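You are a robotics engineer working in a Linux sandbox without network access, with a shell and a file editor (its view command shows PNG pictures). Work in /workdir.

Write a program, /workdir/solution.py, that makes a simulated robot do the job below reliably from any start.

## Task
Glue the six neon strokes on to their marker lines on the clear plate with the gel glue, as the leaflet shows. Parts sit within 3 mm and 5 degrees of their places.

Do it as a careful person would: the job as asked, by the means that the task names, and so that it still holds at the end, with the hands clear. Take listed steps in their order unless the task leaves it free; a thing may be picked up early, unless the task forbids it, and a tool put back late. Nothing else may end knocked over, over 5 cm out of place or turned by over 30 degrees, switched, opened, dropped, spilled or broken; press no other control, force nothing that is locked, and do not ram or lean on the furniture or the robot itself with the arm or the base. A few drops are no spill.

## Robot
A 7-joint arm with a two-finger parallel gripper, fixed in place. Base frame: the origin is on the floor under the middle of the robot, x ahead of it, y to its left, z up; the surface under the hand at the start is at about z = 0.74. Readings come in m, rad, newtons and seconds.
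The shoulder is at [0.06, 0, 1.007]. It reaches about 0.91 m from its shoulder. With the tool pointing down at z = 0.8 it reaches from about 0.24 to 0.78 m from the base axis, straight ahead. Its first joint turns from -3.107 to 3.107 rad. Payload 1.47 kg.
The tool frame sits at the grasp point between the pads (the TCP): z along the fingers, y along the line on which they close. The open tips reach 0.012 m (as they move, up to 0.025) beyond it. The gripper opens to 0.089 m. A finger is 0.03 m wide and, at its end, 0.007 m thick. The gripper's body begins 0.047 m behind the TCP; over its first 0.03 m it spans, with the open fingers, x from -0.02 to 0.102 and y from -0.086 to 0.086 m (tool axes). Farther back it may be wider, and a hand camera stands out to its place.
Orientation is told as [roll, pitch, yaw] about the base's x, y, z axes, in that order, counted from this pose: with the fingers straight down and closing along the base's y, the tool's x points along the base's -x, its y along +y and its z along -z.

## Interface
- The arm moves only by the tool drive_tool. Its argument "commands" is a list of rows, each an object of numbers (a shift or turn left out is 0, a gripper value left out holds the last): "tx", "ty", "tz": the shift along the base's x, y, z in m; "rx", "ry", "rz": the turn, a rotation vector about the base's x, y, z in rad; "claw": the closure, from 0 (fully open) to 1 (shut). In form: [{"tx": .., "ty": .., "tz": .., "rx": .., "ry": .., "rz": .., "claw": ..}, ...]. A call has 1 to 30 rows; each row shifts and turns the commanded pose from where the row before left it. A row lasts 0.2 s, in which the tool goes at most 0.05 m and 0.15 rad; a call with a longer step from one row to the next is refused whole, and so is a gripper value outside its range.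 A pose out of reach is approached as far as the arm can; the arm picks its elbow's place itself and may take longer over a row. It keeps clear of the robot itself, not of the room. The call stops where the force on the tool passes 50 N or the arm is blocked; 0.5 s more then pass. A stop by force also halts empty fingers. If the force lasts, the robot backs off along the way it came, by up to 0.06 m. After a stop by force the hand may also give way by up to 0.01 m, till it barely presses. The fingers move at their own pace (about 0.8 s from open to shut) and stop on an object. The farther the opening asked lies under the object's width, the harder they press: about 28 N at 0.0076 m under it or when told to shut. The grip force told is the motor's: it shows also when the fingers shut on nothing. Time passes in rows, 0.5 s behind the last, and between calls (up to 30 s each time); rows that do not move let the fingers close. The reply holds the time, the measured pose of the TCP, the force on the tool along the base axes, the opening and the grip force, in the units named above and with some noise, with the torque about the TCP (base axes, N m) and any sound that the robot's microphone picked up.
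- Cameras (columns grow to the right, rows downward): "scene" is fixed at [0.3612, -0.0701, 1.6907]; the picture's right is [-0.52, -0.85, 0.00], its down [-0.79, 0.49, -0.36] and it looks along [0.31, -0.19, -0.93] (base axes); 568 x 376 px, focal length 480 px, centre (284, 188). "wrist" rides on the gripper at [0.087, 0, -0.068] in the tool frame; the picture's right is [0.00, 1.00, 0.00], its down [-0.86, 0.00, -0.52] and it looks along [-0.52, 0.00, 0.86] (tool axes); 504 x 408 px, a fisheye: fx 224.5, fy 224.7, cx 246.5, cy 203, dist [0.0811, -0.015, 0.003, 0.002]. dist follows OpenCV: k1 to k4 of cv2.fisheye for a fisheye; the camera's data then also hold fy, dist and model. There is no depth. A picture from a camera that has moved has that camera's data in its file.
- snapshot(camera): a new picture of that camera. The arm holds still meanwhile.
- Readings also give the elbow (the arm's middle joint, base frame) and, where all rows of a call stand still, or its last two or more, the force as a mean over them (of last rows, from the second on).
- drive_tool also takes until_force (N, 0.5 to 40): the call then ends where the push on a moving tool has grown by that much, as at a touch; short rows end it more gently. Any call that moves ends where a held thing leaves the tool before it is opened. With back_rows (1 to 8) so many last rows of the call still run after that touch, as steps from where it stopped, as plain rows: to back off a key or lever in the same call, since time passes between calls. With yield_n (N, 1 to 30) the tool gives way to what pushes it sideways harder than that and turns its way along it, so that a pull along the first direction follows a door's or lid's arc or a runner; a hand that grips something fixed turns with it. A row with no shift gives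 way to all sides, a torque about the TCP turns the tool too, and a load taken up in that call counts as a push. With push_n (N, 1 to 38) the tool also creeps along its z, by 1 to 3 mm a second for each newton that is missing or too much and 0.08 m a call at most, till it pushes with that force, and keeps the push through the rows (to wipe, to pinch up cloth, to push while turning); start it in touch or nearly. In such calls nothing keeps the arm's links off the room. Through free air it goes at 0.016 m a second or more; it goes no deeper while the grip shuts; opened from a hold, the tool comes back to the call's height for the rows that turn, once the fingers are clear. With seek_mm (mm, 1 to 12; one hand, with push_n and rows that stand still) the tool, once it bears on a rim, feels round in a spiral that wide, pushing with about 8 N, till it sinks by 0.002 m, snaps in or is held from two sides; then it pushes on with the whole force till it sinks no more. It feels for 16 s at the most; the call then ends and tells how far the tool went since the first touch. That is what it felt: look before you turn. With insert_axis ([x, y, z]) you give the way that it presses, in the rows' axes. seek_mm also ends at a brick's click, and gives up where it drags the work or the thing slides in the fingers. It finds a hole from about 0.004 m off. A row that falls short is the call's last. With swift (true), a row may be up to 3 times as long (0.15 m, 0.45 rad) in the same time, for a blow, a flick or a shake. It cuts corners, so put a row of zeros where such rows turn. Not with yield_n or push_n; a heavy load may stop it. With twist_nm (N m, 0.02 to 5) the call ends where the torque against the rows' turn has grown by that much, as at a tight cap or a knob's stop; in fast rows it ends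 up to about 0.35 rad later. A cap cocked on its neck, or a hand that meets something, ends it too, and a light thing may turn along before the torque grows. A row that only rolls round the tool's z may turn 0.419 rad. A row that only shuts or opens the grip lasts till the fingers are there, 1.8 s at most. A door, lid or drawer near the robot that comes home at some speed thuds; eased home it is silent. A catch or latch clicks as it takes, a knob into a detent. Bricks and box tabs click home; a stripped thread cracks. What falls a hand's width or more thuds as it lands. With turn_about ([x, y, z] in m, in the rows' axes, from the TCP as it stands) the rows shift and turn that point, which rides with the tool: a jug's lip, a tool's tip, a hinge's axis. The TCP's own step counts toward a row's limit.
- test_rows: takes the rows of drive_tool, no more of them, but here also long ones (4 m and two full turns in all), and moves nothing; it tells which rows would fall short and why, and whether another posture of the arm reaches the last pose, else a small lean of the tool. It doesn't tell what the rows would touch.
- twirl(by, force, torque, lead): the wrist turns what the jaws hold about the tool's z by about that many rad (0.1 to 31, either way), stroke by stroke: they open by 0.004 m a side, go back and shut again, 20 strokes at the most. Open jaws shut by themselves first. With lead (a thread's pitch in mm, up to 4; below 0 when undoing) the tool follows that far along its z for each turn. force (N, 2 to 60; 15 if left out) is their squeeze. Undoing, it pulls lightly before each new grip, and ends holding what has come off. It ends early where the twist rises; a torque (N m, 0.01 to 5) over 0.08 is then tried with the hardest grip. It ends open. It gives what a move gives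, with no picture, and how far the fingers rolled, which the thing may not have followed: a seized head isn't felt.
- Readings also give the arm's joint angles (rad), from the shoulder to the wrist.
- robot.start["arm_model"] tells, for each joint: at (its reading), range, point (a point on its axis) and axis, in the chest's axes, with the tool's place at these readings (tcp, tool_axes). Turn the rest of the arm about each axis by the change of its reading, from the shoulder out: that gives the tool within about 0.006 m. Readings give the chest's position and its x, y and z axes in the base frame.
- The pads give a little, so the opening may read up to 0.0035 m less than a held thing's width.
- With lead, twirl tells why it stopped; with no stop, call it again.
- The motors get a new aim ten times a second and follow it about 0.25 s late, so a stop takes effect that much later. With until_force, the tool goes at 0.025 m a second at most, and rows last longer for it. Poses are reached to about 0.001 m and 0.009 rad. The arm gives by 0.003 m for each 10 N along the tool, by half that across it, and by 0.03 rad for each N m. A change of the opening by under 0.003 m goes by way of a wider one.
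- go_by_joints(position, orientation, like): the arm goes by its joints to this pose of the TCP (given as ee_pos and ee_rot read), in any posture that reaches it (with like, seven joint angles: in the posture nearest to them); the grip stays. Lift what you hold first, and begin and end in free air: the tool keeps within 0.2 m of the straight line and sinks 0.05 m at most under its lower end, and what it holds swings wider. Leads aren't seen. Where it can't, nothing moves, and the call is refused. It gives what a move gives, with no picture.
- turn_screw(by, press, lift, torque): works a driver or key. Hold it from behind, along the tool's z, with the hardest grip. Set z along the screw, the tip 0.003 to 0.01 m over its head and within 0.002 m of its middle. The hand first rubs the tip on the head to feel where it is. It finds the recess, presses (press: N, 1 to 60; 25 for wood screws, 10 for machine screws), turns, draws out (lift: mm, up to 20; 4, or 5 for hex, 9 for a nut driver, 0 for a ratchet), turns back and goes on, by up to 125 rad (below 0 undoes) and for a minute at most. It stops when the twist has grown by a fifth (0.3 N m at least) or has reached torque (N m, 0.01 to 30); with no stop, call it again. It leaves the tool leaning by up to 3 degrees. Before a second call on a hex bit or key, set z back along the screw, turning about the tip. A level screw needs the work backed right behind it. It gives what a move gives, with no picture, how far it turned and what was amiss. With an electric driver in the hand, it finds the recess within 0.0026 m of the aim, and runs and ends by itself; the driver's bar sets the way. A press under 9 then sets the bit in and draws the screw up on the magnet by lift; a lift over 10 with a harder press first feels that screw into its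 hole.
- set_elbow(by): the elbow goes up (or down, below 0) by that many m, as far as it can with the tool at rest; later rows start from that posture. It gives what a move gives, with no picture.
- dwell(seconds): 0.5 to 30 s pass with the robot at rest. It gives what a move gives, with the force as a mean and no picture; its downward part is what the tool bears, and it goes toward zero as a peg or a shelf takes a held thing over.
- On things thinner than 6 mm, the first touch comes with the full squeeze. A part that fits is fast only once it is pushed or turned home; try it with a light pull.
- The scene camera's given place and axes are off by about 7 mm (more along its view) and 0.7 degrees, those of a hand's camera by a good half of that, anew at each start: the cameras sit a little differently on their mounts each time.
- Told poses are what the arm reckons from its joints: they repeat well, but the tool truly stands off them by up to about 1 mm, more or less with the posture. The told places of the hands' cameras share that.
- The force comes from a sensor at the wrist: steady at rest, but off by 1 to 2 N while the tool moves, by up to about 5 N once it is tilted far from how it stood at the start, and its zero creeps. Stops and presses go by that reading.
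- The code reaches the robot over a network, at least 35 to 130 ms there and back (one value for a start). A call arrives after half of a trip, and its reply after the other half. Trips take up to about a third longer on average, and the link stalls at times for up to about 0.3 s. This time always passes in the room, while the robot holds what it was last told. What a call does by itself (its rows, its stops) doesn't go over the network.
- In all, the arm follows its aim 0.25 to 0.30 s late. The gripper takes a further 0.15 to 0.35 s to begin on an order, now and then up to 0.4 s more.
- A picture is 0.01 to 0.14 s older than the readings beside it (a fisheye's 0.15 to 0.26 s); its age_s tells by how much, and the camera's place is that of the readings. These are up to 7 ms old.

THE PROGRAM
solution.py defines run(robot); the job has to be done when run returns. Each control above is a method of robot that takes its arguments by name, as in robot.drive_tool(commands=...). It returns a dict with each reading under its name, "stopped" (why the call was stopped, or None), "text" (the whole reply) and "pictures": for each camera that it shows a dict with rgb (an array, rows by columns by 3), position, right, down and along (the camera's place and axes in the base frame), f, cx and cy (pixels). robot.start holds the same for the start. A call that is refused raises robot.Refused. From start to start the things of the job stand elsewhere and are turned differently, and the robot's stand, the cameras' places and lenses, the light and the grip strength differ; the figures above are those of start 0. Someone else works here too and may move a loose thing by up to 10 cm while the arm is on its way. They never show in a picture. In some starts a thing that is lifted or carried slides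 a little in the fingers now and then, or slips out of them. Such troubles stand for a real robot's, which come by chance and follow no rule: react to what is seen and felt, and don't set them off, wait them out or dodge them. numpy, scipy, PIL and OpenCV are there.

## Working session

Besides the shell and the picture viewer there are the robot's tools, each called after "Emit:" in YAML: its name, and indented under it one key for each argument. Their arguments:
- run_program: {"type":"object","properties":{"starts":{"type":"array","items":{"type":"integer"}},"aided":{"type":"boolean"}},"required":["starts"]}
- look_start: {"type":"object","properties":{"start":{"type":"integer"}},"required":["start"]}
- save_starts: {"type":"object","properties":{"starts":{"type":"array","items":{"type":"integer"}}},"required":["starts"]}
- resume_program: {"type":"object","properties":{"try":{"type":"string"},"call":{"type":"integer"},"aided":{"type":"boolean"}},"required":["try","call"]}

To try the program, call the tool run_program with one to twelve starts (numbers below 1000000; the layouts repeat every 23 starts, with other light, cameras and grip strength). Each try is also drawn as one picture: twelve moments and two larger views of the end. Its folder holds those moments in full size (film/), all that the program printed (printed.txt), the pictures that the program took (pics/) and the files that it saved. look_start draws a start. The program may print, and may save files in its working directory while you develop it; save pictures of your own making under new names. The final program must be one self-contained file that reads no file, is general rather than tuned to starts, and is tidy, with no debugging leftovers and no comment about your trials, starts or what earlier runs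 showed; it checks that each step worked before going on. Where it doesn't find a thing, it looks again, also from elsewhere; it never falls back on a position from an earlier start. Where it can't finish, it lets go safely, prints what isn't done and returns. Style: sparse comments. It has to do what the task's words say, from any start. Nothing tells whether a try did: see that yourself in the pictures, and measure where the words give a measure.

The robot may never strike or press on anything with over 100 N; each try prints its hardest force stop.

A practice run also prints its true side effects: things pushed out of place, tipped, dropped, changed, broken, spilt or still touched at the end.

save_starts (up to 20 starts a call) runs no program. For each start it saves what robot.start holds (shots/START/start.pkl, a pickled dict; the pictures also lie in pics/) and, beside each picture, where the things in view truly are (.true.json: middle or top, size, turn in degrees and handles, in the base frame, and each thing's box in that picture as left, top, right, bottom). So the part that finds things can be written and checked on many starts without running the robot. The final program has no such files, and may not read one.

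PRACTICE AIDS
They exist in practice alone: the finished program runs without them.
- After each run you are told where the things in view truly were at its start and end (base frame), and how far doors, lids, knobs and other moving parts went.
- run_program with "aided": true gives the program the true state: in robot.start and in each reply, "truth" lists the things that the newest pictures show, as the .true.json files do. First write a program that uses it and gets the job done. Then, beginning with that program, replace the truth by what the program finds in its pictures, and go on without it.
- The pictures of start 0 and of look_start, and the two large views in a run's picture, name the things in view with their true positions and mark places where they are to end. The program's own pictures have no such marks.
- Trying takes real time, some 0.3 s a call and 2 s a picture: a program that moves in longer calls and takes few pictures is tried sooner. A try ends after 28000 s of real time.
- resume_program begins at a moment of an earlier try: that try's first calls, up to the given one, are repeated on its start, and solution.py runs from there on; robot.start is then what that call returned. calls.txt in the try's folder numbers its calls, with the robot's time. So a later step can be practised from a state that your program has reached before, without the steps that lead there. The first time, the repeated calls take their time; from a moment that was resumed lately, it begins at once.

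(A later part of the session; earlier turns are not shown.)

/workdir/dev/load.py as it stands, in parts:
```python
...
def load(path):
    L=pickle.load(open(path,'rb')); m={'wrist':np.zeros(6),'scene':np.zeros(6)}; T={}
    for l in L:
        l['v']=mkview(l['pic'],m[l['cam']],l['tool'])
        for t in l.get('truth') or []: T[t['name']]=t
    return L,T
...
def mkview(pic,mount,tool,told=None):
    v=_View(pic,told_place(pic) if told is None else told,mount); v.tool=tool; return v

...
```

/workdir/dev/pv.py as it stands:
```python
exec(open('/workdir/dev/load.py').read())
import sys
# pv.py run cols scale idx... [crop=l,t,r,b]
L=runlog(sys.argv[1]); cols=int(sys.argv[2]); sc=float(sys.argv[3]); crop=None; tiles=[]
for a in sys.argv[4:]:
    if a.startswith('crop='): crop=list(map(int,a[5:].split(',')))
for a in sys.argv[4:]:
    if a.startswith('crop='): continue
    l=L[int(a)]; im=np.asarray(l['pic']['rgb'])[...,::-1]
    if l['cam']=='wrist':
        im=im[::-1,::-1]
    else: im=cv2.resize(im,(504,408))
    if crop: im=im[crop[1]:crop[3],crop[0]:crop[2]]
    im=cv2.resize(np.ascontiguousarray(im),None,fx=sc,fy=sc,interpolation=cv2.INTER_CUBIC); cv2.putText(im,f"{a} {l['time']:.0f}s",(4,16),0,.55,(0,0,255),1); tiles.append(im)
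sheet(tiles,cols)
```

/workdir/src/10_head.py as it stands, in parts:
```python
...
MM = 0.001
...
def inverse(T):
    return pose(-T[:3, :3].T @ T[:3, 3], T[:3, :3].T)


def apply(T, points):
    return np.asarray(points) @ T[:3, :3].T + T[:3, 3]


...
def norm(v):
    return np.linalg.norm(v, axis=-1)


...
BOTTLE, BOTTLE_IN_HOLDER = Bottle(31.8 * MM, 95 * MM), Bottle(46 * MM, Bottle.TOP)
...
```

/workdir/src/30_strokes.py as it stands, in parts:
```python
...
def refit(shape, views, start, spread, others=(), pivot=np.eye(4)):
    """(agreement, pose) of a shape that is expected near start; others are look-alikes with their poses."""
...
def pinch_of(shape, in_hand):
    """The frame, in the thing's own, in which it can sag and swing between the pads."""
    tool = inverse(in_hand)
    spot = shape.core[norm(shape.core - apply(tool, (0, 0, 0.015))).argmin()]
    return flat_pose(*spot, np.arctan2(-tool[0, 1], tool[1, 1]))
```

```bash
cd /workdir; grep -v "route\|facing" runs/045_start138/out.txt | awk '$1>425 && $1<590' | cut -c1-150 | grep -v "over\|made out"; python3 dev/pv.py 045_start138 3 0.8 50 51 71 72 81 82
```

```text
 426.2 p69 gripped [ 0.2  0.1 -0.3 -0.3  0.1  0. ] [0.4, 0.3, 0.0]
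 427.6 p70 hold glue bottle 0.91 [-0.1 -0.6  1.9 -0.3  0.  -0. ] 0.026 old err [-0.2 -0.3 -0.6] tilt 0 new err [-0.5 -0.5  1.3] tilt 0
 432.6 p71 hold glue bottle 0.88 [-0.1 -0.1 -1.5 -0.1 -0.   0. ] 0.0256 old err [ 3.  -2.8 -0.4] tilt 2 new err [ 3.  -2.7 -1.9] tilt 2
 432.6 p71 plate 62 [-2.5 -0.1  0.4]
 438.1 p71 dot [ 0.8 -0.7 -0.1] [0.6, 0.2, 0.5]
 442.6 p71 dot [-0.1  0.9  0.2] [0.5, 0.1, 0.3]
 447.1 p71 dot [0.8 0.2 0.1] [0.6, 0.2, 0.6]
 448.8 p72 hold glue bottle 0.89 [-0.  -0.1 -1.5 -0.1  0.   0. ] 0.0256 old err [ 4.2 -3.  -0.2] tilt 2 new err [ 4.1 -3.  -1.7] tilt 2
 448.8 p72 dots seen 0 of 3
 452.1 p73 hold glue bottle 0.89 [-0.1 -0.7 -1.4 -0.4 -0.   0. ] 0.0256 old err [ 2.6 -4.2 -0.4] tilt 2 new err [ 2.3 -4.4 -1.8] tilt 2
 454.2 p74 hold glue bottle 0.87 [-0.1 -0.4 -1.4 -0.2 -0.   0. ] 0.0256 old err [ 3.3 -4.3 -0.3] tilt 2 new err [ 3.  -4.4 -1.7] tilt 2
 457.7 p74 returned [ 0.7 -0.2 13.8] [1.1, -0.4, 0.6]
 468.5 p74 sought [ 2.4 -3.8  0.2] stopped in row 3: it sank and bears again, or is held from two sides; the commanded pose is now the measured one
 471.1 p75 holder 0.88 [ 0.9 -1.1] err [ 0.2  0.4 -0. ] tilt 0
 471.1 p75 TROUBLE the glue dots do not show on the line | 2.442] elbow: [0.269, -0.1638, 1.1419] joints allow a turn about the tool's z of: [6.283, -
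 486.0 p79 holder 0.95 [-1.7 -2.6] err [ 0.2  0.4 -0. ] tilt 0
 489.4 p79 gripped [ 0.1  0.   0.2 -0.3  0.2 -0.1] [0.5, 0.2, -0.1]
 490.7 p80 hold glue bottle 0.85 [-0.1 -0.3  1.8 -0.4  0.  -0. ] 0.026 old err [ 0.3 -0.7 -0.8] tilt 0 new err [ 0.3 -0.7  1. ] tilt 0
 495.8 p81 hold glue bottle 0.82 [-0.1  0.1 -1.1  0.  -0.   0. ] 0.0256 old err [ 4.1 -1.  -0.5] tilt 1 new err [ 4.1 -1.  -1.6] tilt 1
 495.8 p81 plate 51 [ 1.8 -1.3  0. ]
 499.7 p81 dot [ 0.3 -0.4  0.3] [0.3, 0.1, 0.2]
 504.3 p81 dot [ 0.4 -1.3  0.3] [0.5, 0.2, 0.3]
 508.2 p81 dot [ 0.1 -0.9  0.2] [0.7, 0.1, -0.1]
 509.9 p82 hold glue bottle 0.88 [-0.   0.1 -1.2  0.  -0.   0. ] 0.0256 old err [ 4.3 -1.5 -0.2] tilt 1 new err [ 4.3 -1.4 -1.4] tilt 1
 509.9 p82 dots seen 0 of 3
 513.4 p83 hold glue bottle 0.87 [-0.1 -0.4 -1.5 -0.3 -0.   0. ] 0.0256 old err [ 3.4 -2.2 -0.5] tilt 1 new err [ 3.3 -2.3 -2. ] tilt 1
 515.4 p84 hold glue bottle 0.91 [-0.1 -0.  -1.6 -0.1  0.   0. ] 0.0256 old err [ 4.3 -2.7 -0.5] tilt 1 new err [ 4.3 -2.7 -2.1] tilt 1
 518.9 p84 returned [ 0.1  0.1 14. ] [0.5, 0.4, 0.6]
 525.9 p84 sought [ 3.1 -2.5  0. ] stopped in row 3: it sank and bears again, or is held from two sides; the commanded pose is now the measured one
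 528.3 p85 holder 0.61 [ 5.3 -3.4] err [ 1.2  0.4 -0. ] tilt 0
 528.3 p85 TROUBLE the glue dots do not show on the line |  2.318] elbow: [0.2949, -0.128, 1.137] joints allow a turn about the tool's z of: [0.698, -
 543.3 p89 holder 0.73 [ 1.1 -4.4] err [ 1.2  0.4 -0. ] tilt 0
 546.9 p89 gripped [-0.3 -0.4  0.3  0.   0.   0. ] [0.8, 0.4, -0.3]
 548.3 p90 hold glue bottle 0.91 [-0.  -0.6  1.9 -0.3 -0.   0. ] 0.026 old err [ 0.2  0.1 -0.7] tilt 0 new err [-0.2 -0.1  1.2] tilt 0
 553.4 p91 hold glue bottle 0.92 [-0.  -0.2 -0.8 -0.1  0.   0. ] 0.0256 old err [ 1.7 -1.5 -0.2] tilt 1 new err [ 1.6 -1.6 -1. ] tilt 1
 553.4 p91 plate 68 [-2.1  1.5  0. ]
 558.0 p91 dot [ 0.6 -0.7  0.1] [0.8, 0.4, 0.1]
 561.8 p91 dot [ 0.5 -0.   0.1] [0.7, 0.5, 0.3]
 564.7 p91 dot [-0.   0.4  0. ] [0.6, 0.4, 0.6]
 566.3 p92 hold glue bottle 0.89 [-0.1 -0.2 -1.5 -0.1 -0.   0. ] 0.0256 old err [ 3.5 -2.9 -0.3] tilt 1 new err [ 3.4 -3.  -1.8] tilt 1
 566.3 p92 dots seen 3 of 3
 569.5 p93 hold glue bottle 0.85 [-0.  -0.7 -1.3 -0.4  0.   0. ] 0.0256 old err [ 2.3 -3.2 -1. ] tilt 1 new err [ 2.  -3.4 -2.3] tilt 1
 571.5 p94 hold glue bottle 0.84 [-0.1 -0.7 -1.2 -0.3  0.   0. ] 0.0256 old err [ 3.3 -3.5 -0.2] tilt 1 new err [ 2.9 -3.7 -1.4] tilt 1
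 574.3 p94 returned [ 0.4 -0.2 13.8] [0.7, 0.1, 0.4]
 581.5 p94 sought [ 2.8 -4.3 -0.2] stopped in row 3: it sank and bears again, or is held from two sides; the commanded pose is now the measured one
 583.9 p95 holder 0.56 [ 3.8 -5.7] err [ 0.2  0.4 -0. ] tilt 0
 583.9 p95 TROUBLE the glue bottle is not in its holder | -2.442] elbow: [0.2709, -0.16, 1.1431] joints allow a turn about the tool's z of: [6.283, -0
```

View /tmp/a.png

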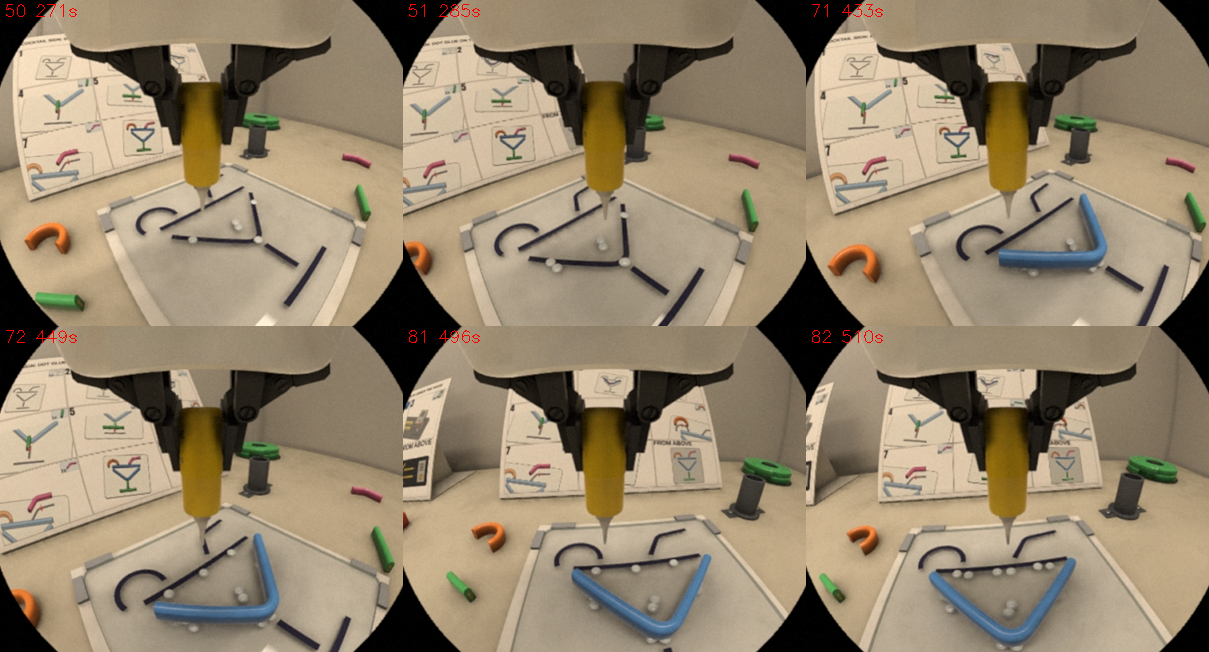

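```bash
cd /workdir; cat > dev/t67.py <<'E'
exec(open('/workdir/dev/load.py').read())
rng=np.random.default_rng(0); C=[]
for f in sorted(glob.glob('runs/04[125]_*/log.pkl')):
    d=f.split('/')[1]; L=pickle.load(open(f,'rb')); first=None; keep=False
    for i,l in enumerate(L):
        t={t['name']:t for t in l.get('truth') or []}.get('gel glue bottle')
        if l['held']!='glue bottle': first=None; continue
        if l['cam']=='wrist' and t and l['opening']>.02 and t['tilt']<10:
            T=l['tool']@l['in_hand']; e=apply(T,(0,0,.0485))-t['centre']
            c=dict(d=d,i=i,pic=l['pic'],told=l['told'],mount=l['mount'],tool=l['tool'],in_hand=l['in_hand'],t=t,e=e,op=l['opening'])
            if first is None: first=c; c['first']=None; n=0; continue
            n+=1; c['first']=first
            if n<=2 and (norm(e-first['e'])>.003 or rng.random()<.12): C.append(c)
pickle.dump(C,open('/tmp/bot.pkl','wb')); print(len(C))
E
python3 dev/t67.py; cat > dev/t68.py <<'E'
exec(open('/workdir/dev/load.py').read())
C=pickle.load(open('/tmp/bot.pkl','rb'))
def est(c,spread,ref):
    v=mkview(c['pic'],c['mount'],c['tool'],c['told']); start=c['tool']@ref; pinch=pinch_of(BOTTLE,ref); F=inverse(start@pinch)
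    s,T=refit(BOTTLE,[v],start,spread,pivot=pinch); mid=apply(F,apply(start,(0,0,.0485)))
    return s,(apply(F,apply(T,(0,0,.0485)))-mid)*1000,(apply(F,c['t']['centre'])-mid)*1000
N=[]
for c in C:
    ref=c['first']['in_hand']; sp=(.01,.4*MM,.01,.004,0,.01)
    s,e,t=est(c,sp,ref); s0,e0,t0=est(c['first'],sp,ref)
    if norm((t-t0)[[0,2]])>2.5: print(c['d'],c['i'],c['first']['op'],c['op'],'true',(t-t0)[[0,2]].round(1),c['t']['tilt'],'est',round(s,2),e[[0,2]].round(1),'rel',(e-e0)[[0,2]].round(1))
    else: N.append(np.r_[e[[0,2]],(e-e0)[[0,2]]])
N=np.array(N); print(len(N),'mean',N.mean(0),'sd',N.std(0),'max',np.abs(N).max(0))
E
python3 dev/t68.py
```

```text
81
041_start111 23 0.0256 0.0256 true [-0.7 -4. ] 0 est 0.88 [ 4. -6.] rel [ 3.6 -5.8]
041_start111 53 0.0256 0.0256 true [  1.2 -24.7] 3 est 0.75 [  2.9 -26.4] rel [  1.9 -25.8]
041_start117 13 0.0257 0.0257 true [ 0.7 -3.8] 0 est 0.83 [ 1.6 -3.5] rel [ 0.9 -3.4]
041_start119 105 0.0256 0.0256 true [-0.2 -3.5] 0 est 0.92 [ 0.7 -3.4] rel [ 0.7 -3.9]
042_start124 74 0.0257 0.0257 true [ 0.6 -3.5] 0 est 0.93 [ 0.  -3.8] rel [ 0.  -3.7]
042_start126 57 0.0257 0.0257 true [-0.6 -3.1] 0 est 0.89 [ 2.4 -4.2] rel [ 1.7 -4. ]
042_start128 33 0.0256 0.0256 true [-0.3 -3.1] 0 est 0.91 [ 0.6 -6.2] rel [ 1.  -4.4]
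042_start128 43 0.0256 0.0256 true [ 0.2 -3.1] 0 est 0.93 [ 0.4 -3. ] rel [ 1.5 -3.8]
045_start135 40 0.0257 0.0257 true [  0.3 -33.3] 1 est 0.98 [ -5.3 -27.6] rel [ -5.3 -28. ]
045_start137 130 0.0256 0.0256 true [-0.1 -6.1] 0 est 0.75 [ 1.6 -6.8] rel [ 0.5 -6.6]
045_start138 51 0.026 0.0256 true [-4.9 -0. ] 3 est 0.98 [-8.1  2.4] rel [-5.5  0.1]
045_start138 71 0.026 0.0256 true [-4.  -0.2] 2 est 0.98 [-9.3  2.7] rel [-4.7  0.1]
045_start138 72 0.026 0.0256 true [-5.  -0.4] 2 est 0.98 [-9.3  2.8] rel [-4.7  0.1]
045_start138 81 0.026 0.0256 true [-3.7 -0.3] 1 est 0.98 [-7.6  2.3] rel [-3.  -0.2]
045_start138 82 0.026 0.0256 true [-3.9 -0.6] 1 est 0.97 [-7.9  2.3] rel [-3.3 -0.1]
045_start138 92 0.026 0.0256 true [-4.5 -0.4] 1 est 0.99 [-9.5  2.7] rel [-5.6  0.2]
045_start138 152 0.0256 0.0256 true [-0.1 -2.6] 1 est 0.97 [-2.9 -0.5] rel [-0.1 -3.1]
64 mean [-0.24 -0.5  -0.02 -0.12] sd [1.56 1.91 0.68 0.53] max [6.22 6.34 1.87 3.35]
```

```bash
cd /workdir; ls; wc -l src/*; cat dev/build.sh; ls runs 2>/dev/null | tail -5
```

```text
bak
dev
pics
runs
shots
solution.py
src
start0
  304 src/10_head.py
  221 src/20_view.py
  166 src/30_strokes.py
  189 src/35_things.py
  186 src/50_arm.py
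  332 src/60_room.py
  658 src/70_job.py
 2056 total
#!/bin/bash
# build.sh [final | extra.py ...]
cd /workdir
python3 - "$@" <<'P'
import sys,glob
final=sys.argv[1:]==['final']
files=sorted(glob.glob('src/*.py'))+([] if final else ['dev/dbg.py']+sys.argv[1:])
text='\n\n\n'.join(open(f).read().strip('\n') for f in files)+'\n'
if final: text=''.join(l for l in text.splitlines(True) if not l.rstrip().endswith('# dbg'))
open('solution.py','w').write(text)
P
python3 -c "exec(open('/workdir/solution.py').read())"
045_start145
046_start136
047_start114
048_start114
048_start120
```

```bash
cd /workdir; cat src/70_job.py
```

```text
# ---------------------------------------------------------------- the job

TOLERANCE = 4 * MM, np.radians(5)  # with 1 mm for what the pictures may be out by
WET_TIME, FETCH_TIME, SET_TIME = 56.0, 15.0, 16.5
HOVER, CARRY, HOP = 0.06, 0.032, 7 * MM
BOTTLE_CARRY = 0.04  # low, but the nozzle stays off the plate if the bottle slides
SNAP_FORCE = 16.0  # frees what has fallen on to one dot of glue, and leaves the plate in its stops
PRESSED = 0.7 * MM  # by how much a gentle touch reads low
# by how much a way may be raised, and pulled towards the robot
DETOURS = [(0, 0), (0, 0.05), (0.012, 0), (0, 0.11), (0.04, 0), (0.04, 0.05), (0.09, 0.03), (0.09, 0.09), (0.16, 0.16)]
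# winding, lean, and the hand's place from the plate: ahead, to the left, up
WIDE_VIEWS = [(0.3, 0.0, -0.17, -0.17, 0.25), (0.3, 0.0, -0.17, 0.19, 0.25), (0.3, 0.3, -0.03, 0.28, 0.22),
              (0.3, 0.3, -0.03, 0.0, 0.22), (0.3, 0.3, -0.05, -0.26, 0.22)]
VARIANTS = [(0, 0, 0, 0, 0), (0.5, 0, 0, 0.07, 0), (-0.6, 0, 0, -0.07, 0)]
CLOSE_VIEWS = [(0.4, 0.35, -0.03, -0.01, 0.12), (0.4, -0.2, 0.02, 0.01, 0.09), (2.0, 0.0, -0.01, 0.02, 0.09),
               (3.3, 0.0, -0.03, 0.0, 0.11), (4.6, 0.0, 0.0, -0.02, 0.09)]


def viewpoint(plate, winding, lean, *offset):
    p = plate[:3, 3] + offset
    return within_reach(hand(p, bearing(p) + winding, lean))


def offset_between(A, B):
    d = change(A, B)
    return norm(d[:3]), norm(d[3:])


class Job:
    def __init__(self, robot):
        self.arm = Arm(robot)
        self.room = None
        self.glued = {}
        self.held = None
        self.in_hand = None
        self.width = 0.0
        self.winding = 0.0
        self.dry_at = 0.0
        self.dot_rounds = dict.fromkeys(STROKES, 0)

    @property
    def loose(self):
        return [s for s in STROKES if s not in self.glued]

    # ------------------------------------------------------------ getting about

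    def route(self, goal, opening):
        """The lowest clear way to the goal."""
        points, least, step = hand_points(round(max(opening, self.arm.opening), 3)), 0.065, 0.045
        if self.held:
            hull, step = apply(self.in_hand, self.held.hull), 0.028
            points = np.vstack([points, hull])
            hang = -min((hull @ T[2, :3]).min() for T in (self.arm.aim, goal))
            least = hang + (BOTTLE_CARRY if self.held is BOTTLE else CARRY)
        for height, pull in DETOURS:
            across = sweep(self.arm.polar, to_polar(goal), self.room.table + least + height, pull)
            way = in_steps([self.arm.aim, *across, goal], step)
            gaps = [self.room.clearance(apply(T, points), [self.held]) for T in way]
            ends = np.minimum(gaps[0] + 2 * MM * np.arange(len(way)), gaps[-1] + 2 * MM * np.arange(len(way))[::-1])
            if np.all(gaps >= np.minimum(ends, 6 * MM) - 1e-6):
                break
        dbg("route", height, pull, len(way)) if self.held else 0  # dbg
        return way

    def travel(self, goal, opening=None):
        way = self.route(goal, opening or 0)
        if not self.arm.can_follow(way):
            dbg("cannot follow", self.arm.reading["joint angles"])  # dbg
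            self.refold(to_polar(goal))
            way = self.route(goal, opening or 0)
        self.arm.move(way, opening=opening, rest=1)

    def refold(self, towards):
        """Go up and back, and from there by the joints into the plain posture."""
        here = self.arm.polar
        high = np.array([0.45, here[1], 1.0, 0, 0, np.clip(here[5], 0.3, 2 * np.pi - 0.3)])
        self.arm.follow(self.route(from_polar(high), 0))
        high[[1, 5]] = towards[[1, 5]]
        self.arm.refold(from_polar(high))

    def pictures(self, plate, places):
        views = []
        for place in places:
            goal = viewpoint(plate, *place)
            if self.room:
                self.travel(goal, 0.0)
            else:
                self.arm.move(sweep(self.arm.polar, to_polar(goal), 0.9, 0) + [goal], opening=0.0, rest=2)
            views.append(self.arm.look())
        return views

    # ------------------------------------------------------------ looking round

    def spot_plate(self):
        arm = self.arm
        spots = [spot_plate(arm.view(p, name)) for name, p in arm.robot.start["pictures"].items()]
        for b in (0.0, 0.6, -0.6):
            if max(spots)[0] > 0.6:
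                break
            arm.refold(from_polar([0.45, b, 1.05, 0, 0, 0.4]))
            arm.wait(0.5)
            spots += [spot_plate(arm.look(name)) for name in arm.mounts]
        score, x, y, yaw = max(spots)
        if score < 0.5:
            raise Trouble("the marked plate is not to be seen")
        return flat_pose(x, y, TABLE_Z + PLATE_RISE, yaw)

    def feel_level(self, plate):
        """The plate's height, by a touch of the shut fingers on a bare part of it."""
        spot = apply(plate, (0.065, -0.045, finger_reach(0) + 8 * MM))
        goal = hand(spot, bearing(spot) + 4.6)
        self.arm.move(sweep(self.arm.polar, to_polar(goal), spot[2] + 0.03, 0) + [goal], rest=1)
        if not self.arm.feel(shifted(goal, -0.02 * UP), step=1.5 * MM):
            raise Trouble("the plate was not felt")
        self.arm.wait(0.5)
        level = self.arm.tool[2, 3] - finger_reach(0) + PRESSED
        dbg("level", round(level, 4), "fit", round(plate[2, 3], 4))  # dbg
        self.arm.rise(0.07)
        return level

    def survey(self, attempt):
        plate = self.spot_plate()
        self.arm.refold(from_polar([0.42, bearing(plate[:3, 3]), 1.0, 0, 0, 0.3]))
        views = self.pictures(plate, [*np.add(WIDE_VIEWS, VARIANTS[attempt]), *CLOSE_VIEWS])
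        plate = calibrate(views, plate, False)
        plate[2, 3] = self.feel_level(plate)
        plate = calibrate(views, plate, True)
        holder = find_holder(views, plate[2, 3] - PLATE_RISE + HOLDER_FLOOR)
        if holder is None:
            raise Trouble("the glue bottle is not to be seen")
        self.room = Room(plate, holder, find_leaflets(views, plate), bare_table(views))
        self.find_strokes(views, STROKES)
        dbg_survey(self, views)  # dbg

    def find_strokes(self, views, strokes):
        for stroke in strokes:
            T = find(stroke, views, self.room.table)
            if T is not None:
                self.room.forget(stroke)
                self.room.things[stroke] = T
        self.room.note_clutter()

    def examine(self, thing, place):
        """Look closely from four sides; gives the shape that the thing shows there, or None."""
        room, views = self.room, []
        for winding in (0.5, 2.0, 4.3, 5.8)[::1 if self.arm.polar[5] < np.pi else -1]:
            goal = hand(at_height(place[:2], room.table + 0.085), bearing(place) + winding) @ pose((-0.015, 0, 0))
            for _ in range(25):
                if not room.allows(goal, 0.08):
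                    goal = within_reach(shifted(goal, 0.01 * (UP / 3 - outward(place))))
            self.travel(goal, 0.08)
            views.append(self.arm.look())
        room.forget(thing)
        score, shape, T = make_out(thing, views, room, place, 0.12)
        if score < 0.55:
            return None
        if isinstance(shape, Fallen):
            T = facing(shape, views, T)
        else:
            shape, T = right_way_up(thing, views, room, T)
        room.things[shape] = T
        dbg("seen", type(shape).__name__, dbg_err(shape, T))  # dbg
        if self.arm.contorted:
            self.refold(self.arm.polar)
        return shape

    def locate(self, thing):
        """The shape that the thing shows now; the table is looked over if its place is not known."""
        room = self.room
        shape = next((s for s in room.things if s.name == thing.name), None)
        for variant, radius in zip(VARIANTS, (0.5, 0.7, 1.0)):
            if shape:
                break
            views = self.pictures(room.plate, np.add(WIDE_VIEWS, variant))
            self.find_strokes(views, [s for s in self.loose if s is not thing
                                      and not {FALLEN.get(s), TUMBLED[s]} & set(room.things)])
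            if thing is BOTTLE and find(BOTTLE_IN_HOLDER, views, room.holder[2, 3]) is not None:
                return BOTTLE_IN_HOLDER
            score, _, T = make_out(thing, views, room, room.plate[:3, 3], radius)
            shape = score > 0.33 and self.examine(thing, T[:3, 3])
        if not shape:
            raise Trouble(f"the {thing.name} is not to be seen")
        return shape

    def trim_plate(self, view):
        room = self.room.with_thing(self.held, self.held_at) if self.held else self.room
        plate, marks = track_plate(view, room.plate, self.loose, room.things.items())
        dbg("plate", marks, show(inverse(self.room.plate) @ plate)[[0, 1, 5]])  # dbg
        if marks >= 8:
            self.room.plate = plate
            self.room.things.update({stroke: plate @ place for stroke, place in self.glued.items()})

    # ------------------------------------------------------------ holding things

    def grasp(self, thing, width, meant, T):
        """Close on the thing at T; the hand was meant to stand at meant, and the pads centre what they close on."""
        self.arm.fingers(0.0)
        if not -4 * MM < self.arm.opening - width < 3 * MM:
            self.arm.fingers(width + 0.012)
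            raise Trouble(f"the fingers did not close on the {thing.name}")
        missed = (inverse(meant) @ self.arm.tool)[:3, 3] * [1, 0, 1]
        self.held, self.in_hand, self.width = thing, shifted(inverse(meant) @ T, -missed), width

    def release(self, opening):
        self.arm.fingers(opening)
        self.held = None

    @property
    def held_at(self):
        return self.arm.tool @ self.in_hand

    def still_holding(self):
        if self.arm.opening < self.width - 4.5 * MM:
            self.held = None
        return self.held is not None

    def confirm_hold(self):
        name = self.held.name
        if not self.still_holding():
            raise Trouble(f"the {name} slipped out of the fingers")

    def look_at_held(self):
        self.confirm_hold()
        return self.arm.look()

    def hover(self, grip):
        """Go over the shape and see just where it is; tells whether the grip still suits."""
        room, shape = self.room, grip.shape
        T = room.things[shape]
        self.travel(within_reach(shifted(grip.taking(T), HOVER * UP)), grip.spread)
        view = self.arm.look()
        score, seen = refit(shape, [view], T, ON_LEVEL, room.others(shape), pose(rotation=T[:3, :3].T))
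        dbg("over", shape.name, round(score, 2), show(inverse(T) @ seen)[[0, 1, 5]], dbg_err(shape, seen), "cost", round(grip.cost, 2))  # dbg
        if score < (0.75 if room.flat_on_table(shape) and shape in STROKES else 0.45):
            room.forget(shape)
            self.find_strokes([view], [shape] if shape in STROKES else [])
            return False
        room.things[shape] = seen
        distance, angle = offset_between(T, seen)
        return distance < 3 * MM and angle < 0.05 or distance < 0.01 and angle < 0.15 and grip.can_take(room, seen)

    def holds_fast(self, width, force=3.0):
        """Nudge what stands between the fingers both ways: if glued, it runs the plate into its stops."""
        arm, start, opening = self.arm, self.arm.aim, self.arm.opening
        arm.fingers(width - 3 * MM)

        def stops(way):
            arm.feel(shifted(start, way * 6 * MM * start[:3, 1] * [1, 1, 0]), force, step=MM)
            dbg("pull", show(inverse(start) @ arm.tool)[1], arm.reading["wrist_force"], arm.opening)  # dbg
            return abs((inverse(start) @ arm.tool)[1, 3]) < 3.5 * MM

        fast = stops(1) and stops(-1)
        arm.feel(start, force=6)
        arm.fingers(opening)
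        return fast

    def take(self, grip):
        arm, room, shape = self.arm, self.room, grip.shape
        T = room.things[shape]
        goal = grip.taking(T)
        near = shifted(goal, shape.height * UP)
        arm.move([shifted(goal, LIFT * UP), near], 0.02)
        arm.settle((0, 0, 0), near[:3, 3])
        arm.feel(shifted(arm.aim, -shape.height * UP), force=3, step=4 * MM)
        if arm.tool[2, 3] - goal[2, 3] > max(4 * MM, shape.height / 2 - 5 * MM):
            room.forget(shape)
            raise Trouble(f"the fingers met something at the {shape.name}")
        if (room.by_the_plate(apply(T, shape.hull)).any()
                and self.holds_fast(grip.width) and self.holds_fast(grip.width, SNAP_FORCE)):
            raise Stuck(f"the {shape.name} has stuck to the plate where it fell")
        self.grasp(shape, grip.width, goal, goal @ inverse(grip.holding(T)) @ T)
        dbg("took", show(inverse(goal) @ arm.tool), arm.reading["wrist_force"])  # dbg
        room.forget(shape)
        arm.rise(max(room.table + CARRY - T[2, 3], 0.02))

    def carry(self, T):
        """Bring the held thing over T, low enough for a fall to do no harm; gives a picture."""
        foot = apply(T, self.held.hull)[:, 2].min()
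        self.travel(within_reach(shifted(T @ inverse(self.in_hand), (self.room.table + CARRY - foot) * UP)))
        self.arm.wait(0.5)
        return self.look_at_held()

    def lower(self, T, force=10.0, depth=0.7 * MM):
        """Press the held thing down at T, in a light grip so that it levels; gives how much too high the hand stays."""
        arm, goal = self.arm, T @ inverse(self.in_hand)
        arm.move([shifted(goal, max(arm.aim[2, 3] - goal[2, 3], 0.02) * UP)], 0.02)
        arm.feel(shifted(goal, 0.01 * UP), force, 5 * MM)
        self.confirm_hold()
        arm.fingers(self.width - 2 * MM)
        if arm.tool[2, 3] - goal[2, 3] < 0.014:
            arm.settle(self.in_hand[:3, 3], T[:3, 3] + 0.01 * UP)
            arm.feel(shifted(arm.aim, (goal[2, 3] - depth - arm.tool[2, 3]) * UP), force)
        dbg("down", show(inverse(T) @ self.held_at), arm.reading["wrist_force"], arm.reading["gripper_force"])  # dbg
        return arm.tool[2, 3] - goal[2, 3]

    def leave(self, T):
        self.room.things[self.held] = T
        self.release(self.width + 0.005)

    def set_aside(self, T):
        self.carry(T)
        if self.lower(T) > 5 * MM:
            self.arm.feel(T @ inverse(self.in_hand), force=15, step=4 * MM)
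        self.leave(T)
        self.arm.rise(LIFT)

    def lay_aside(self):
        room, shape = self.room, self.held

        def can_leave(T):
            return room.allows(T @ inverse(self.in_hand), round(self.width + 0.005, 3), [shape], LIFT)

        wanted = [grip for grip, _ in placing_ways(room, shape)] if shape in STROKES else []
        for grips_after in (wanted, []):
            rest = resting_place(room, shape, grips_after, can_leave, self.arm.tool[:3, 3])
            if rest is not None:
                return self.set_aside(rest)
        raise Trouble(f"there is no room to put the {shape.name} down")

    def rake(self, shape):
        """Draw a thing that the hand cannot take into the open."""
        arm, (tool, shift) = self.arm, raking_way(self.room, shape)
< truncated lines 323-341 >
...one:
            self.rake(shape)
        elif self.hover(grip):
            self.take(grip)
            self.set_aside(rest)
            if shape not in STROKES:
                self.examine(shape.thing, rest[:3, 3])
        return None

    # ------------------------------------------------------------ the glue

    def check_bottle(self):
        """Look how the bottle sits in the fingers; gives the picture."""
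        view, start, pinch = self.look_at_held(), self.held_at, pinch_of(BOTTLE, self.in_hand)
        score, T = 0.0, start
        for sag, spread in ((0, SAGGED), (0.012, SAGGED), (0.024, SAGGED), (0.036, SAGGED), (0, SWUNG), (0.02, SWUNG)):
            if score < 0.75:
                fit = refit(BOTTLE, [view], start @ pose(-sag * UP), spread, pivot=pinch)
                score, T = max((score, T), fit, key=lambda f: f[0])
        dbg("hold", BOTTLE.name, round(score, 2), show(inverse(start) @ T), round(self.arm.opening, 4), "old", dbg_err(BOTTLE, start), "new", dbg_err(BOTTLE, T))  # dbg
        if score > 0.5 and norm((T - start)[:3, 3]) > 3.5 * MM:
            self.in_hand = inverse(self.arm.tool) @ T
        return view

    def confirm_bottle_home(self):
        score, _ = refit(BOTTLE_IN_HOLDER, [self.arm.look()], self.room.holder, UPRIGHT)
        dbg("holder", round(score, 2), show(inverse(self.room.holder) @ _)[:2], dbg_err(BOTTLE, self.room.holder))  # dbg
        self.room.bottle_home = score > 0.6
        if not self.room.bottle_home:
            raise Trouble("the glue bottle is not in its holder")

    def take_bottle(self, grip, winding):
        arm, room = self.arm, self.room
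        standing = bottle_at(room.holder[:3, 3], winding)
        goal = standing @ grip
        self.travel(goal @ pose((0, 0, -HOVER)), 0.05)
        self.confirm_bottle_home()
        arm.move([goal], 0.02)
        arm.settle((0, 0, 0), goal[:3, 3])
        self.grasp(BOTTLE, 2 * BOTTLE.RADIUS, goal, standing)
        self.winding, room.bottle_home = winding, False
        dbg("gripped", show(inverse(goal) @ arm.tool), arm.reading["wrist_force"])  # dbg
        arm.move([arm.raised(BOTTLE_LIFT)], 0.02, rest=1)
        self.check_bottle()
        short = room.holder[2, 3] + BOTTLE_LIFT - self.held_at[2, 3]
        if short > 4 * MM:
            arm.rise(short)

    def nozzle_at(self, tip):
        return bottle_at(tip, self.winding) @ inverse(self.in_hand)

    def off_the_holder(self):
        """Tool poses that take the bottle from over its holder down to carrying height."""
        floor = self.room.holder[:3, 3]
        way = (self.room.plate[:3, 3] - floor) * [1, 1, 0]
        return [within_reach(self.nozzle_at(floor + way * aside / norm(way) + height * UP), 0.008)
                for aside, height in ((0, BOTTLE_LIFT), (0.03, BOTTLE_LIFT), (0.05, BOTTLE_CARRY - HOLDER_FLOOR))]

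    def return_bottle(self):
        arm, floor = self.arm, self.room.holder[:3, 3]

        def short():
            return self.held_at[2, 3] - floor[2]

        self.travel(self.off_the_holder()[-1])
        self.check_bottle()
        arm.move(self.off_the_holder()[1::-1], 0.025, rest=1)
        for _ in range(2):
            self.check_bottle()
            arm.move([self.nozzle_at(floor + h * UP) for h in (BOTTLE_LIFT, 0.024)], 0.02)
            arm.settle(self.in_hand[:3, 3], floor + 0.024 * UP)
            arm.feel(shifted(arm.aim, -0.028 * UP), force=3, step=5 * MM)
            dbg("returned", show(inverse(pose(floor)) @ self.held_at)[:3], arm.reading["wrist_force"])  # dbg
            if 0.011 < short() < 0.022:
                arm.seek_down()
                dbg("sought", show(inverse(pose(floor)) @ self.held_at)[:3], arm.reading["stopped"])  # dbg
            if abs(short()) < 8 * MM and norm(self.held_at[:2, 3] - floor[:2]) < 7 * MM:
                self.release(0.05)
                arm.move([arm.aim @ pose((0, 0, -HOVER))], 0.03, rest=1)
                return self.confirm_bottle_home()
            arm.rise(BOTTLE_LIFT - short())
        raise Trouble("the glue bottle did not go into its holder")

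    def lay_bottle_down(self):
        """Lay the bottle on the table, as flat as the hand can hold it, so that it can be taken anew."""
        arm, spot = self.arm, next(free_spots(self.room, FALLEN[BOTTLE], self.arm.tool[:3, 3]), None)
        if spot is None:
            raise Trouble("there is no room to put the glue bottle down")
        T = min((hand(spot, bearing(spot) + 0.3, lean) @ self.in_hand for lean in np.arange(-0.7, 0.75, 0.1)),
                key=lambda P: abs(P[2, 2]))
        self.carry(shifted(T, spot - apply(T, (0, 0, BOTTLE.TOP / 2))))
        arm.feel(shifted(arm.aim, -LIFT * UP), step=5 * MM)
        self.release(0.05)
        arm.rise(LIFT)

    def dab(self, dot):
        """Touch the nozzle to this spot from just above it; gives the time of the touch."""
        arm = self.arm
        if self.held_at[2, 3] - dot[2] < 2 * HOP or not arm.feel(self.nozzle_at(dot + HOP * UP), step=5 * MM):
            arm.settle(self.in_hand[:3, 3], dot + HOP * UP)
            if not arm.feel(shifted(arm.aim, -2 * HOP * UP)):
                raise Trouble("the nozzle did not touch the plate")
        dbg("dot", show(inverse(pose(dot)) @ self.held_at)[:3], arm.reading["wrist_force"])  # dbg
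        self.confirm_hold()
        sag = self.held_at[2, 3] + PRESSED - dot[2]
        if abs(sag) > 1.5 * MM:
            self.in_hand = self.in_hand @ pose(-sag * UP)
        return arm.time

    def dot_glue(self, stroke, next_winding):
        """Dot the stroke's line and put the bottle back; gives the time of the first dot."""
        arm, room = self.arm, self.room
        runs, low = stroke.dots + (0, 7, -7)[self.dot_rounds[stroke] % 3] * MM, BOTTLE_CARRY - PLATE_RISE

        def line(s, height=0.0):
            return apply(room.plate @ stroke.home, at_height(stroke.along(s)[0], height))

        grip, winding = min(islice(bottle_ways(room, line(runs)), 4), default=(None, None),
                            key=lambda way: abs(way[1] % (2 * np.pi) - next_winding) + 10 * abs(way[1]))
        if grip is None:
            raise Trouble("the glue bottle is out of reach")
        self.take_bottle(grip, winding)
        arm.move(self.off_the_holder(), 0.025)
        self.travel(self.nozzle_at(line(runs[0], low)))
        self.trim_plate(self.check_bottle())
        self.dot_rounds[stroke] += 1
        first = self.dab(line(runs[0]))
        for a, b in zip(runs, runs[1:]):
            arm.move([self.nozzle_at(p) for p in line(np.linspace(a, b, int((b - a) / 0.02) + 2), HOP)], rest=1)
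            self.dab(line(b))
        arm.move([arm.raised(low), within_reach(self.nozzle_at(line(runs, low).mean(0)))], 0.025, rest=1)
        view = self.check_bottle()
        seen = sum(dot_shows(view, room.plate, stroke, s) for s in runs)
        dbg("dots seen", seen, "of", len(runs))  # dbg
        self.return_bottle()
        if seen < len(runs) - 1:
            raise Trouble("the glue dots do not show on the line")
        return first

    def retrieve_bottle(self):
        """Find the dropped bottle and stand it in its holder again."""
        for _ in range(5):
            fallen = self.locate(BOTTLE)
            if fallen is BOTTLE_IN_HOLDER:
                self.room.bottle_home = True
                return
            way = self.ready_way(fallen, uprighting_ways(self.room))
            if way:
                grip, self.winding = way
                self.take(grip)
                self.held, self.in_hand = BOTTLE, self.in_hand @ fallen.upright
                return self.return_bottle()
        raise Trouble("the glue bottle could not be picked up")

    # ------------------------------------------------------------ the strokes

    def stand_up(self, grip, spot, side):
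        """Stand a fallen stroke on its cut end, take it anew by its walls and set it on its foot."""
        arm, fallen = self.arm, grip.shape
        T, way_round = on_end(grip, spot, side)
        self.take(grip)
        self.carry(T)
        if abs(self.lower(T, force=1.5, depth=4 * MM)) > 5 * MM:
            raise Trouble(f"the {fallen.name} would not stand on its end")
        self.release(TURNING_ROOM)
        dbg("on end", arm.reading["joint angles"])  # dbg
        arm.move(way_round, 0.02, rest=1)
        arm.settle((0, 0, 0), way_round[-1][:3, 3])
        arm.look()  # dbg
        dbg("round", arm.reading["joint angles"])  # dbg
        self.grasp(fallen.thing, 2 * HALF_WIDTH, way_round[-1], T @ fallen.upright)
        arm.rise(LIFT)
        self.lay_aside()

    def turn_over(self, tumbled):
        grip, rest = turning_way(self.room, tumbled) or (None, None)
        if grip is None:
            return self.rake(tumbled)
        dbg("turning", round(grip.width, 3), "tilts", np.degrees([tilt_of(self.room.things[tumbled]), tilt_of(rest), np.pi - tilt_of(grip.taking(self.room.things[tumbled])), np.pi - tilt_of(grip.holding(rest))]).round(), "fall", round(apply(rest, tumbled.hull)[:, 2].min() - self.room.table, 4))  # dbg
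        if self.hover(grip):
            self.take(grip)
            self.carry(rest)
            self.lower(rest, force=2.0)
            self.release(grip.spread)
            self.arm.move([self.arm.aim @ pose((0, 0, -0.025))], 0.01)
            self.arm.rise(LIFT)
            self.examine(tumbled.thing, rest[:3, 3])

    def lay_ready(self, stroke):
        """Hover over the stroke, standing ready; gives a grip and the home that it can be taken to."""
        for _ in range(10):
            shape = self.locate(stroke)
            if shape is TUMBLED[stroke]:
                self.turn_over(shape)
                continue
            way = self.ready_way(shape, (placing_ways if shape is stroke else upending_ways)(self.room, shape))
            if way and shape is stroke:
                return way
            if way:
                self.stand_up(*way)
        raise Trouble(f"the {stroke.name} could not be laid ready")

    def mount(self, stroke):
        arm, room = self.arm, self.room
        if arm.contorted:
            self.refold(arm.polar)
        grip, home = self.lay_ready(stroke)
        if arm.time > self.dry_at - FETCH_TIME:
            self.dry_at = self.dot_glue(stroke, arm.polar[5]) + WET_TIME
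            grip, home = self.lay_ready(stroke)
        if arm.time > self.dry_at - FETCH_TIME:
            raise Trouble("the glue is too old")
        self.take(grip)
        view = self.carry(room.plate @ home)
        self.trim_plate(view)
        area = mismatch(stroke, view, self.held_at, room.others(stroke))
        dbg("carry", stroke.name, area, round(self.arm.opening, 4), dbg_err(stroke, self.held_at))  # dbg
        dbg("glue age", round(arm.time - self.dry_at + WET_TIME, 1))  # dbg
        if area > (100 if stroke.straight else 1200):
            raise Trouble(f"the {stroke.name} has slid in the fingers")
        self.dry_at = 0.0
        if self.lower(room.plate @ home) > 0.012:
            arm.rise(LIFT)
            raise Trouble(f"the {stroke.name} met something above the plate")
        self.leave(room.plate @ home)
        self.trim_plate(arm.look())
        dbg("off", dbg_true(stroke))  # dbg
        arm.wait(SET_TIME)
        if not self.holds_fast(grip.width):
            raise Trouble(f"the {stroke.name} did not stick")
        self.glued[stroke] = home

    def misplaced(self):
        """Look over the finished sign; gives the strokes that are not seen to stand on their lines."""
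        room, astray = self.room, []
        views = self.pictures(room.plate, CLOSE_VIEWS[2:])
        seen = {s: refit(s, views, room.things[s], ON_LEVEL, room.others(s)) for s in STROKES}
        play = np.median([(T - room.things[s])[:3, 3] for s, (_, T) in seen.items()], axis=0)
        plate = shifted(room.plate, play.clip(-1.5 * MM, 1.5 * MM))
        for stroke, (score, T) in seen.items():
            offsets = [offset_between(plate @ home, T) for home in stroke.homes]
            dbg("final", stroke.name, round(score, 2), np.array(min(offsets, key=lambda o: o[1])) * [1000, 57.3], dbg_true(stroke))  # dbg
            if score < 0.5 or not np.less(offsets, TOLERANCE).all(1).any():
                astray.append(stroke)
        return astray

    # ------------------------------------------------------------ the whole job

    def put_away(self):
        """Put away whatever is held and lift the hand clear."""
        arm = self.arm
        if self.held:
            arm.wait(1.0)
        if self.still_holding() and self.held is BOTTLE:
            with suppress(Trouble):
                self.return_bottle()
        if self.still_holding():
            (self.lay_bottle_down if self.held is BOTTLE else self.lay_aside)()
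        arm.follow([arm.raised(TABLE_Z + 0.09 - arm.aim[2, 3])], 0.02)

    def glue_on(self, stroke):
        self.put_away()
        if not self.room.bottle_home:
            self.retrieve_bottle()
        try:
            self.mount(stroke)
        except Stuck:
            if stroke not in self.room.things:
                raise
            self.glued[stroke] = inverse(self.room.plate) @ self.room.things[stroke]

    def persist(self, step, tries):
        for attempt in range(tries):
            try:
                return step(attempt)
            except (Trouble, self.arm.robot.Refused) as trouble:
                dbg("TROUBLE", trouble, "|", self.arm.reading["text"][-200:].replace("\n", " "))  # dbg
                self.arm.look()  # dbg
                self.arm.look("scene")  # dbg
                if attempt == tries - 1 or isinstance(trouble, Stuck):
                    raise
                print(f"{trouble}; trying again")

    def work(self):
        self.persist(self.survey, len(VARIANTS))
        for stroke in STROKES:
            dbg("====", stroke.name)  # dbg
            self.persist(lambda _: self.glue_on(stroke), 8)
        self.put_away()
        for stroke in self.misplaced():
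            print(f"not done: the {stroke.name} is glued on, but is not seen to stand on its line")
        self.refold(self.arm.polar)

    def give_up(self):
        """Leave nothing in the hand, and the hand clear."""
        arm = self.arm
        try:
            self.put_away()
        except (Trouble, arm.robot.Refused):
            if self.held:
                arm.feel(shifted(arm.aim, (TABLE_Z - arm.aim[2, 3]) * UP), force=3, step=5 * MM)
                self.release(self.width + 0.02)
            arm.follow([arm.raised(0.1)], 0.02)


def run(robot):
    job = Job(robot)
    dbg_start(job)  # dbg
    try:
        job.work()
    except Exception as trouble:
        job.give_up()
        print("stopped:", trouble)
        for stroke in job.loose:
            print(f"not done: the {stroke.name} is not glued on its line")
        if job.room and not job.room.bottle_home:
            print("not done: the glue bottle is not back in its holder")
    dbg_end(job)  # dbg
```

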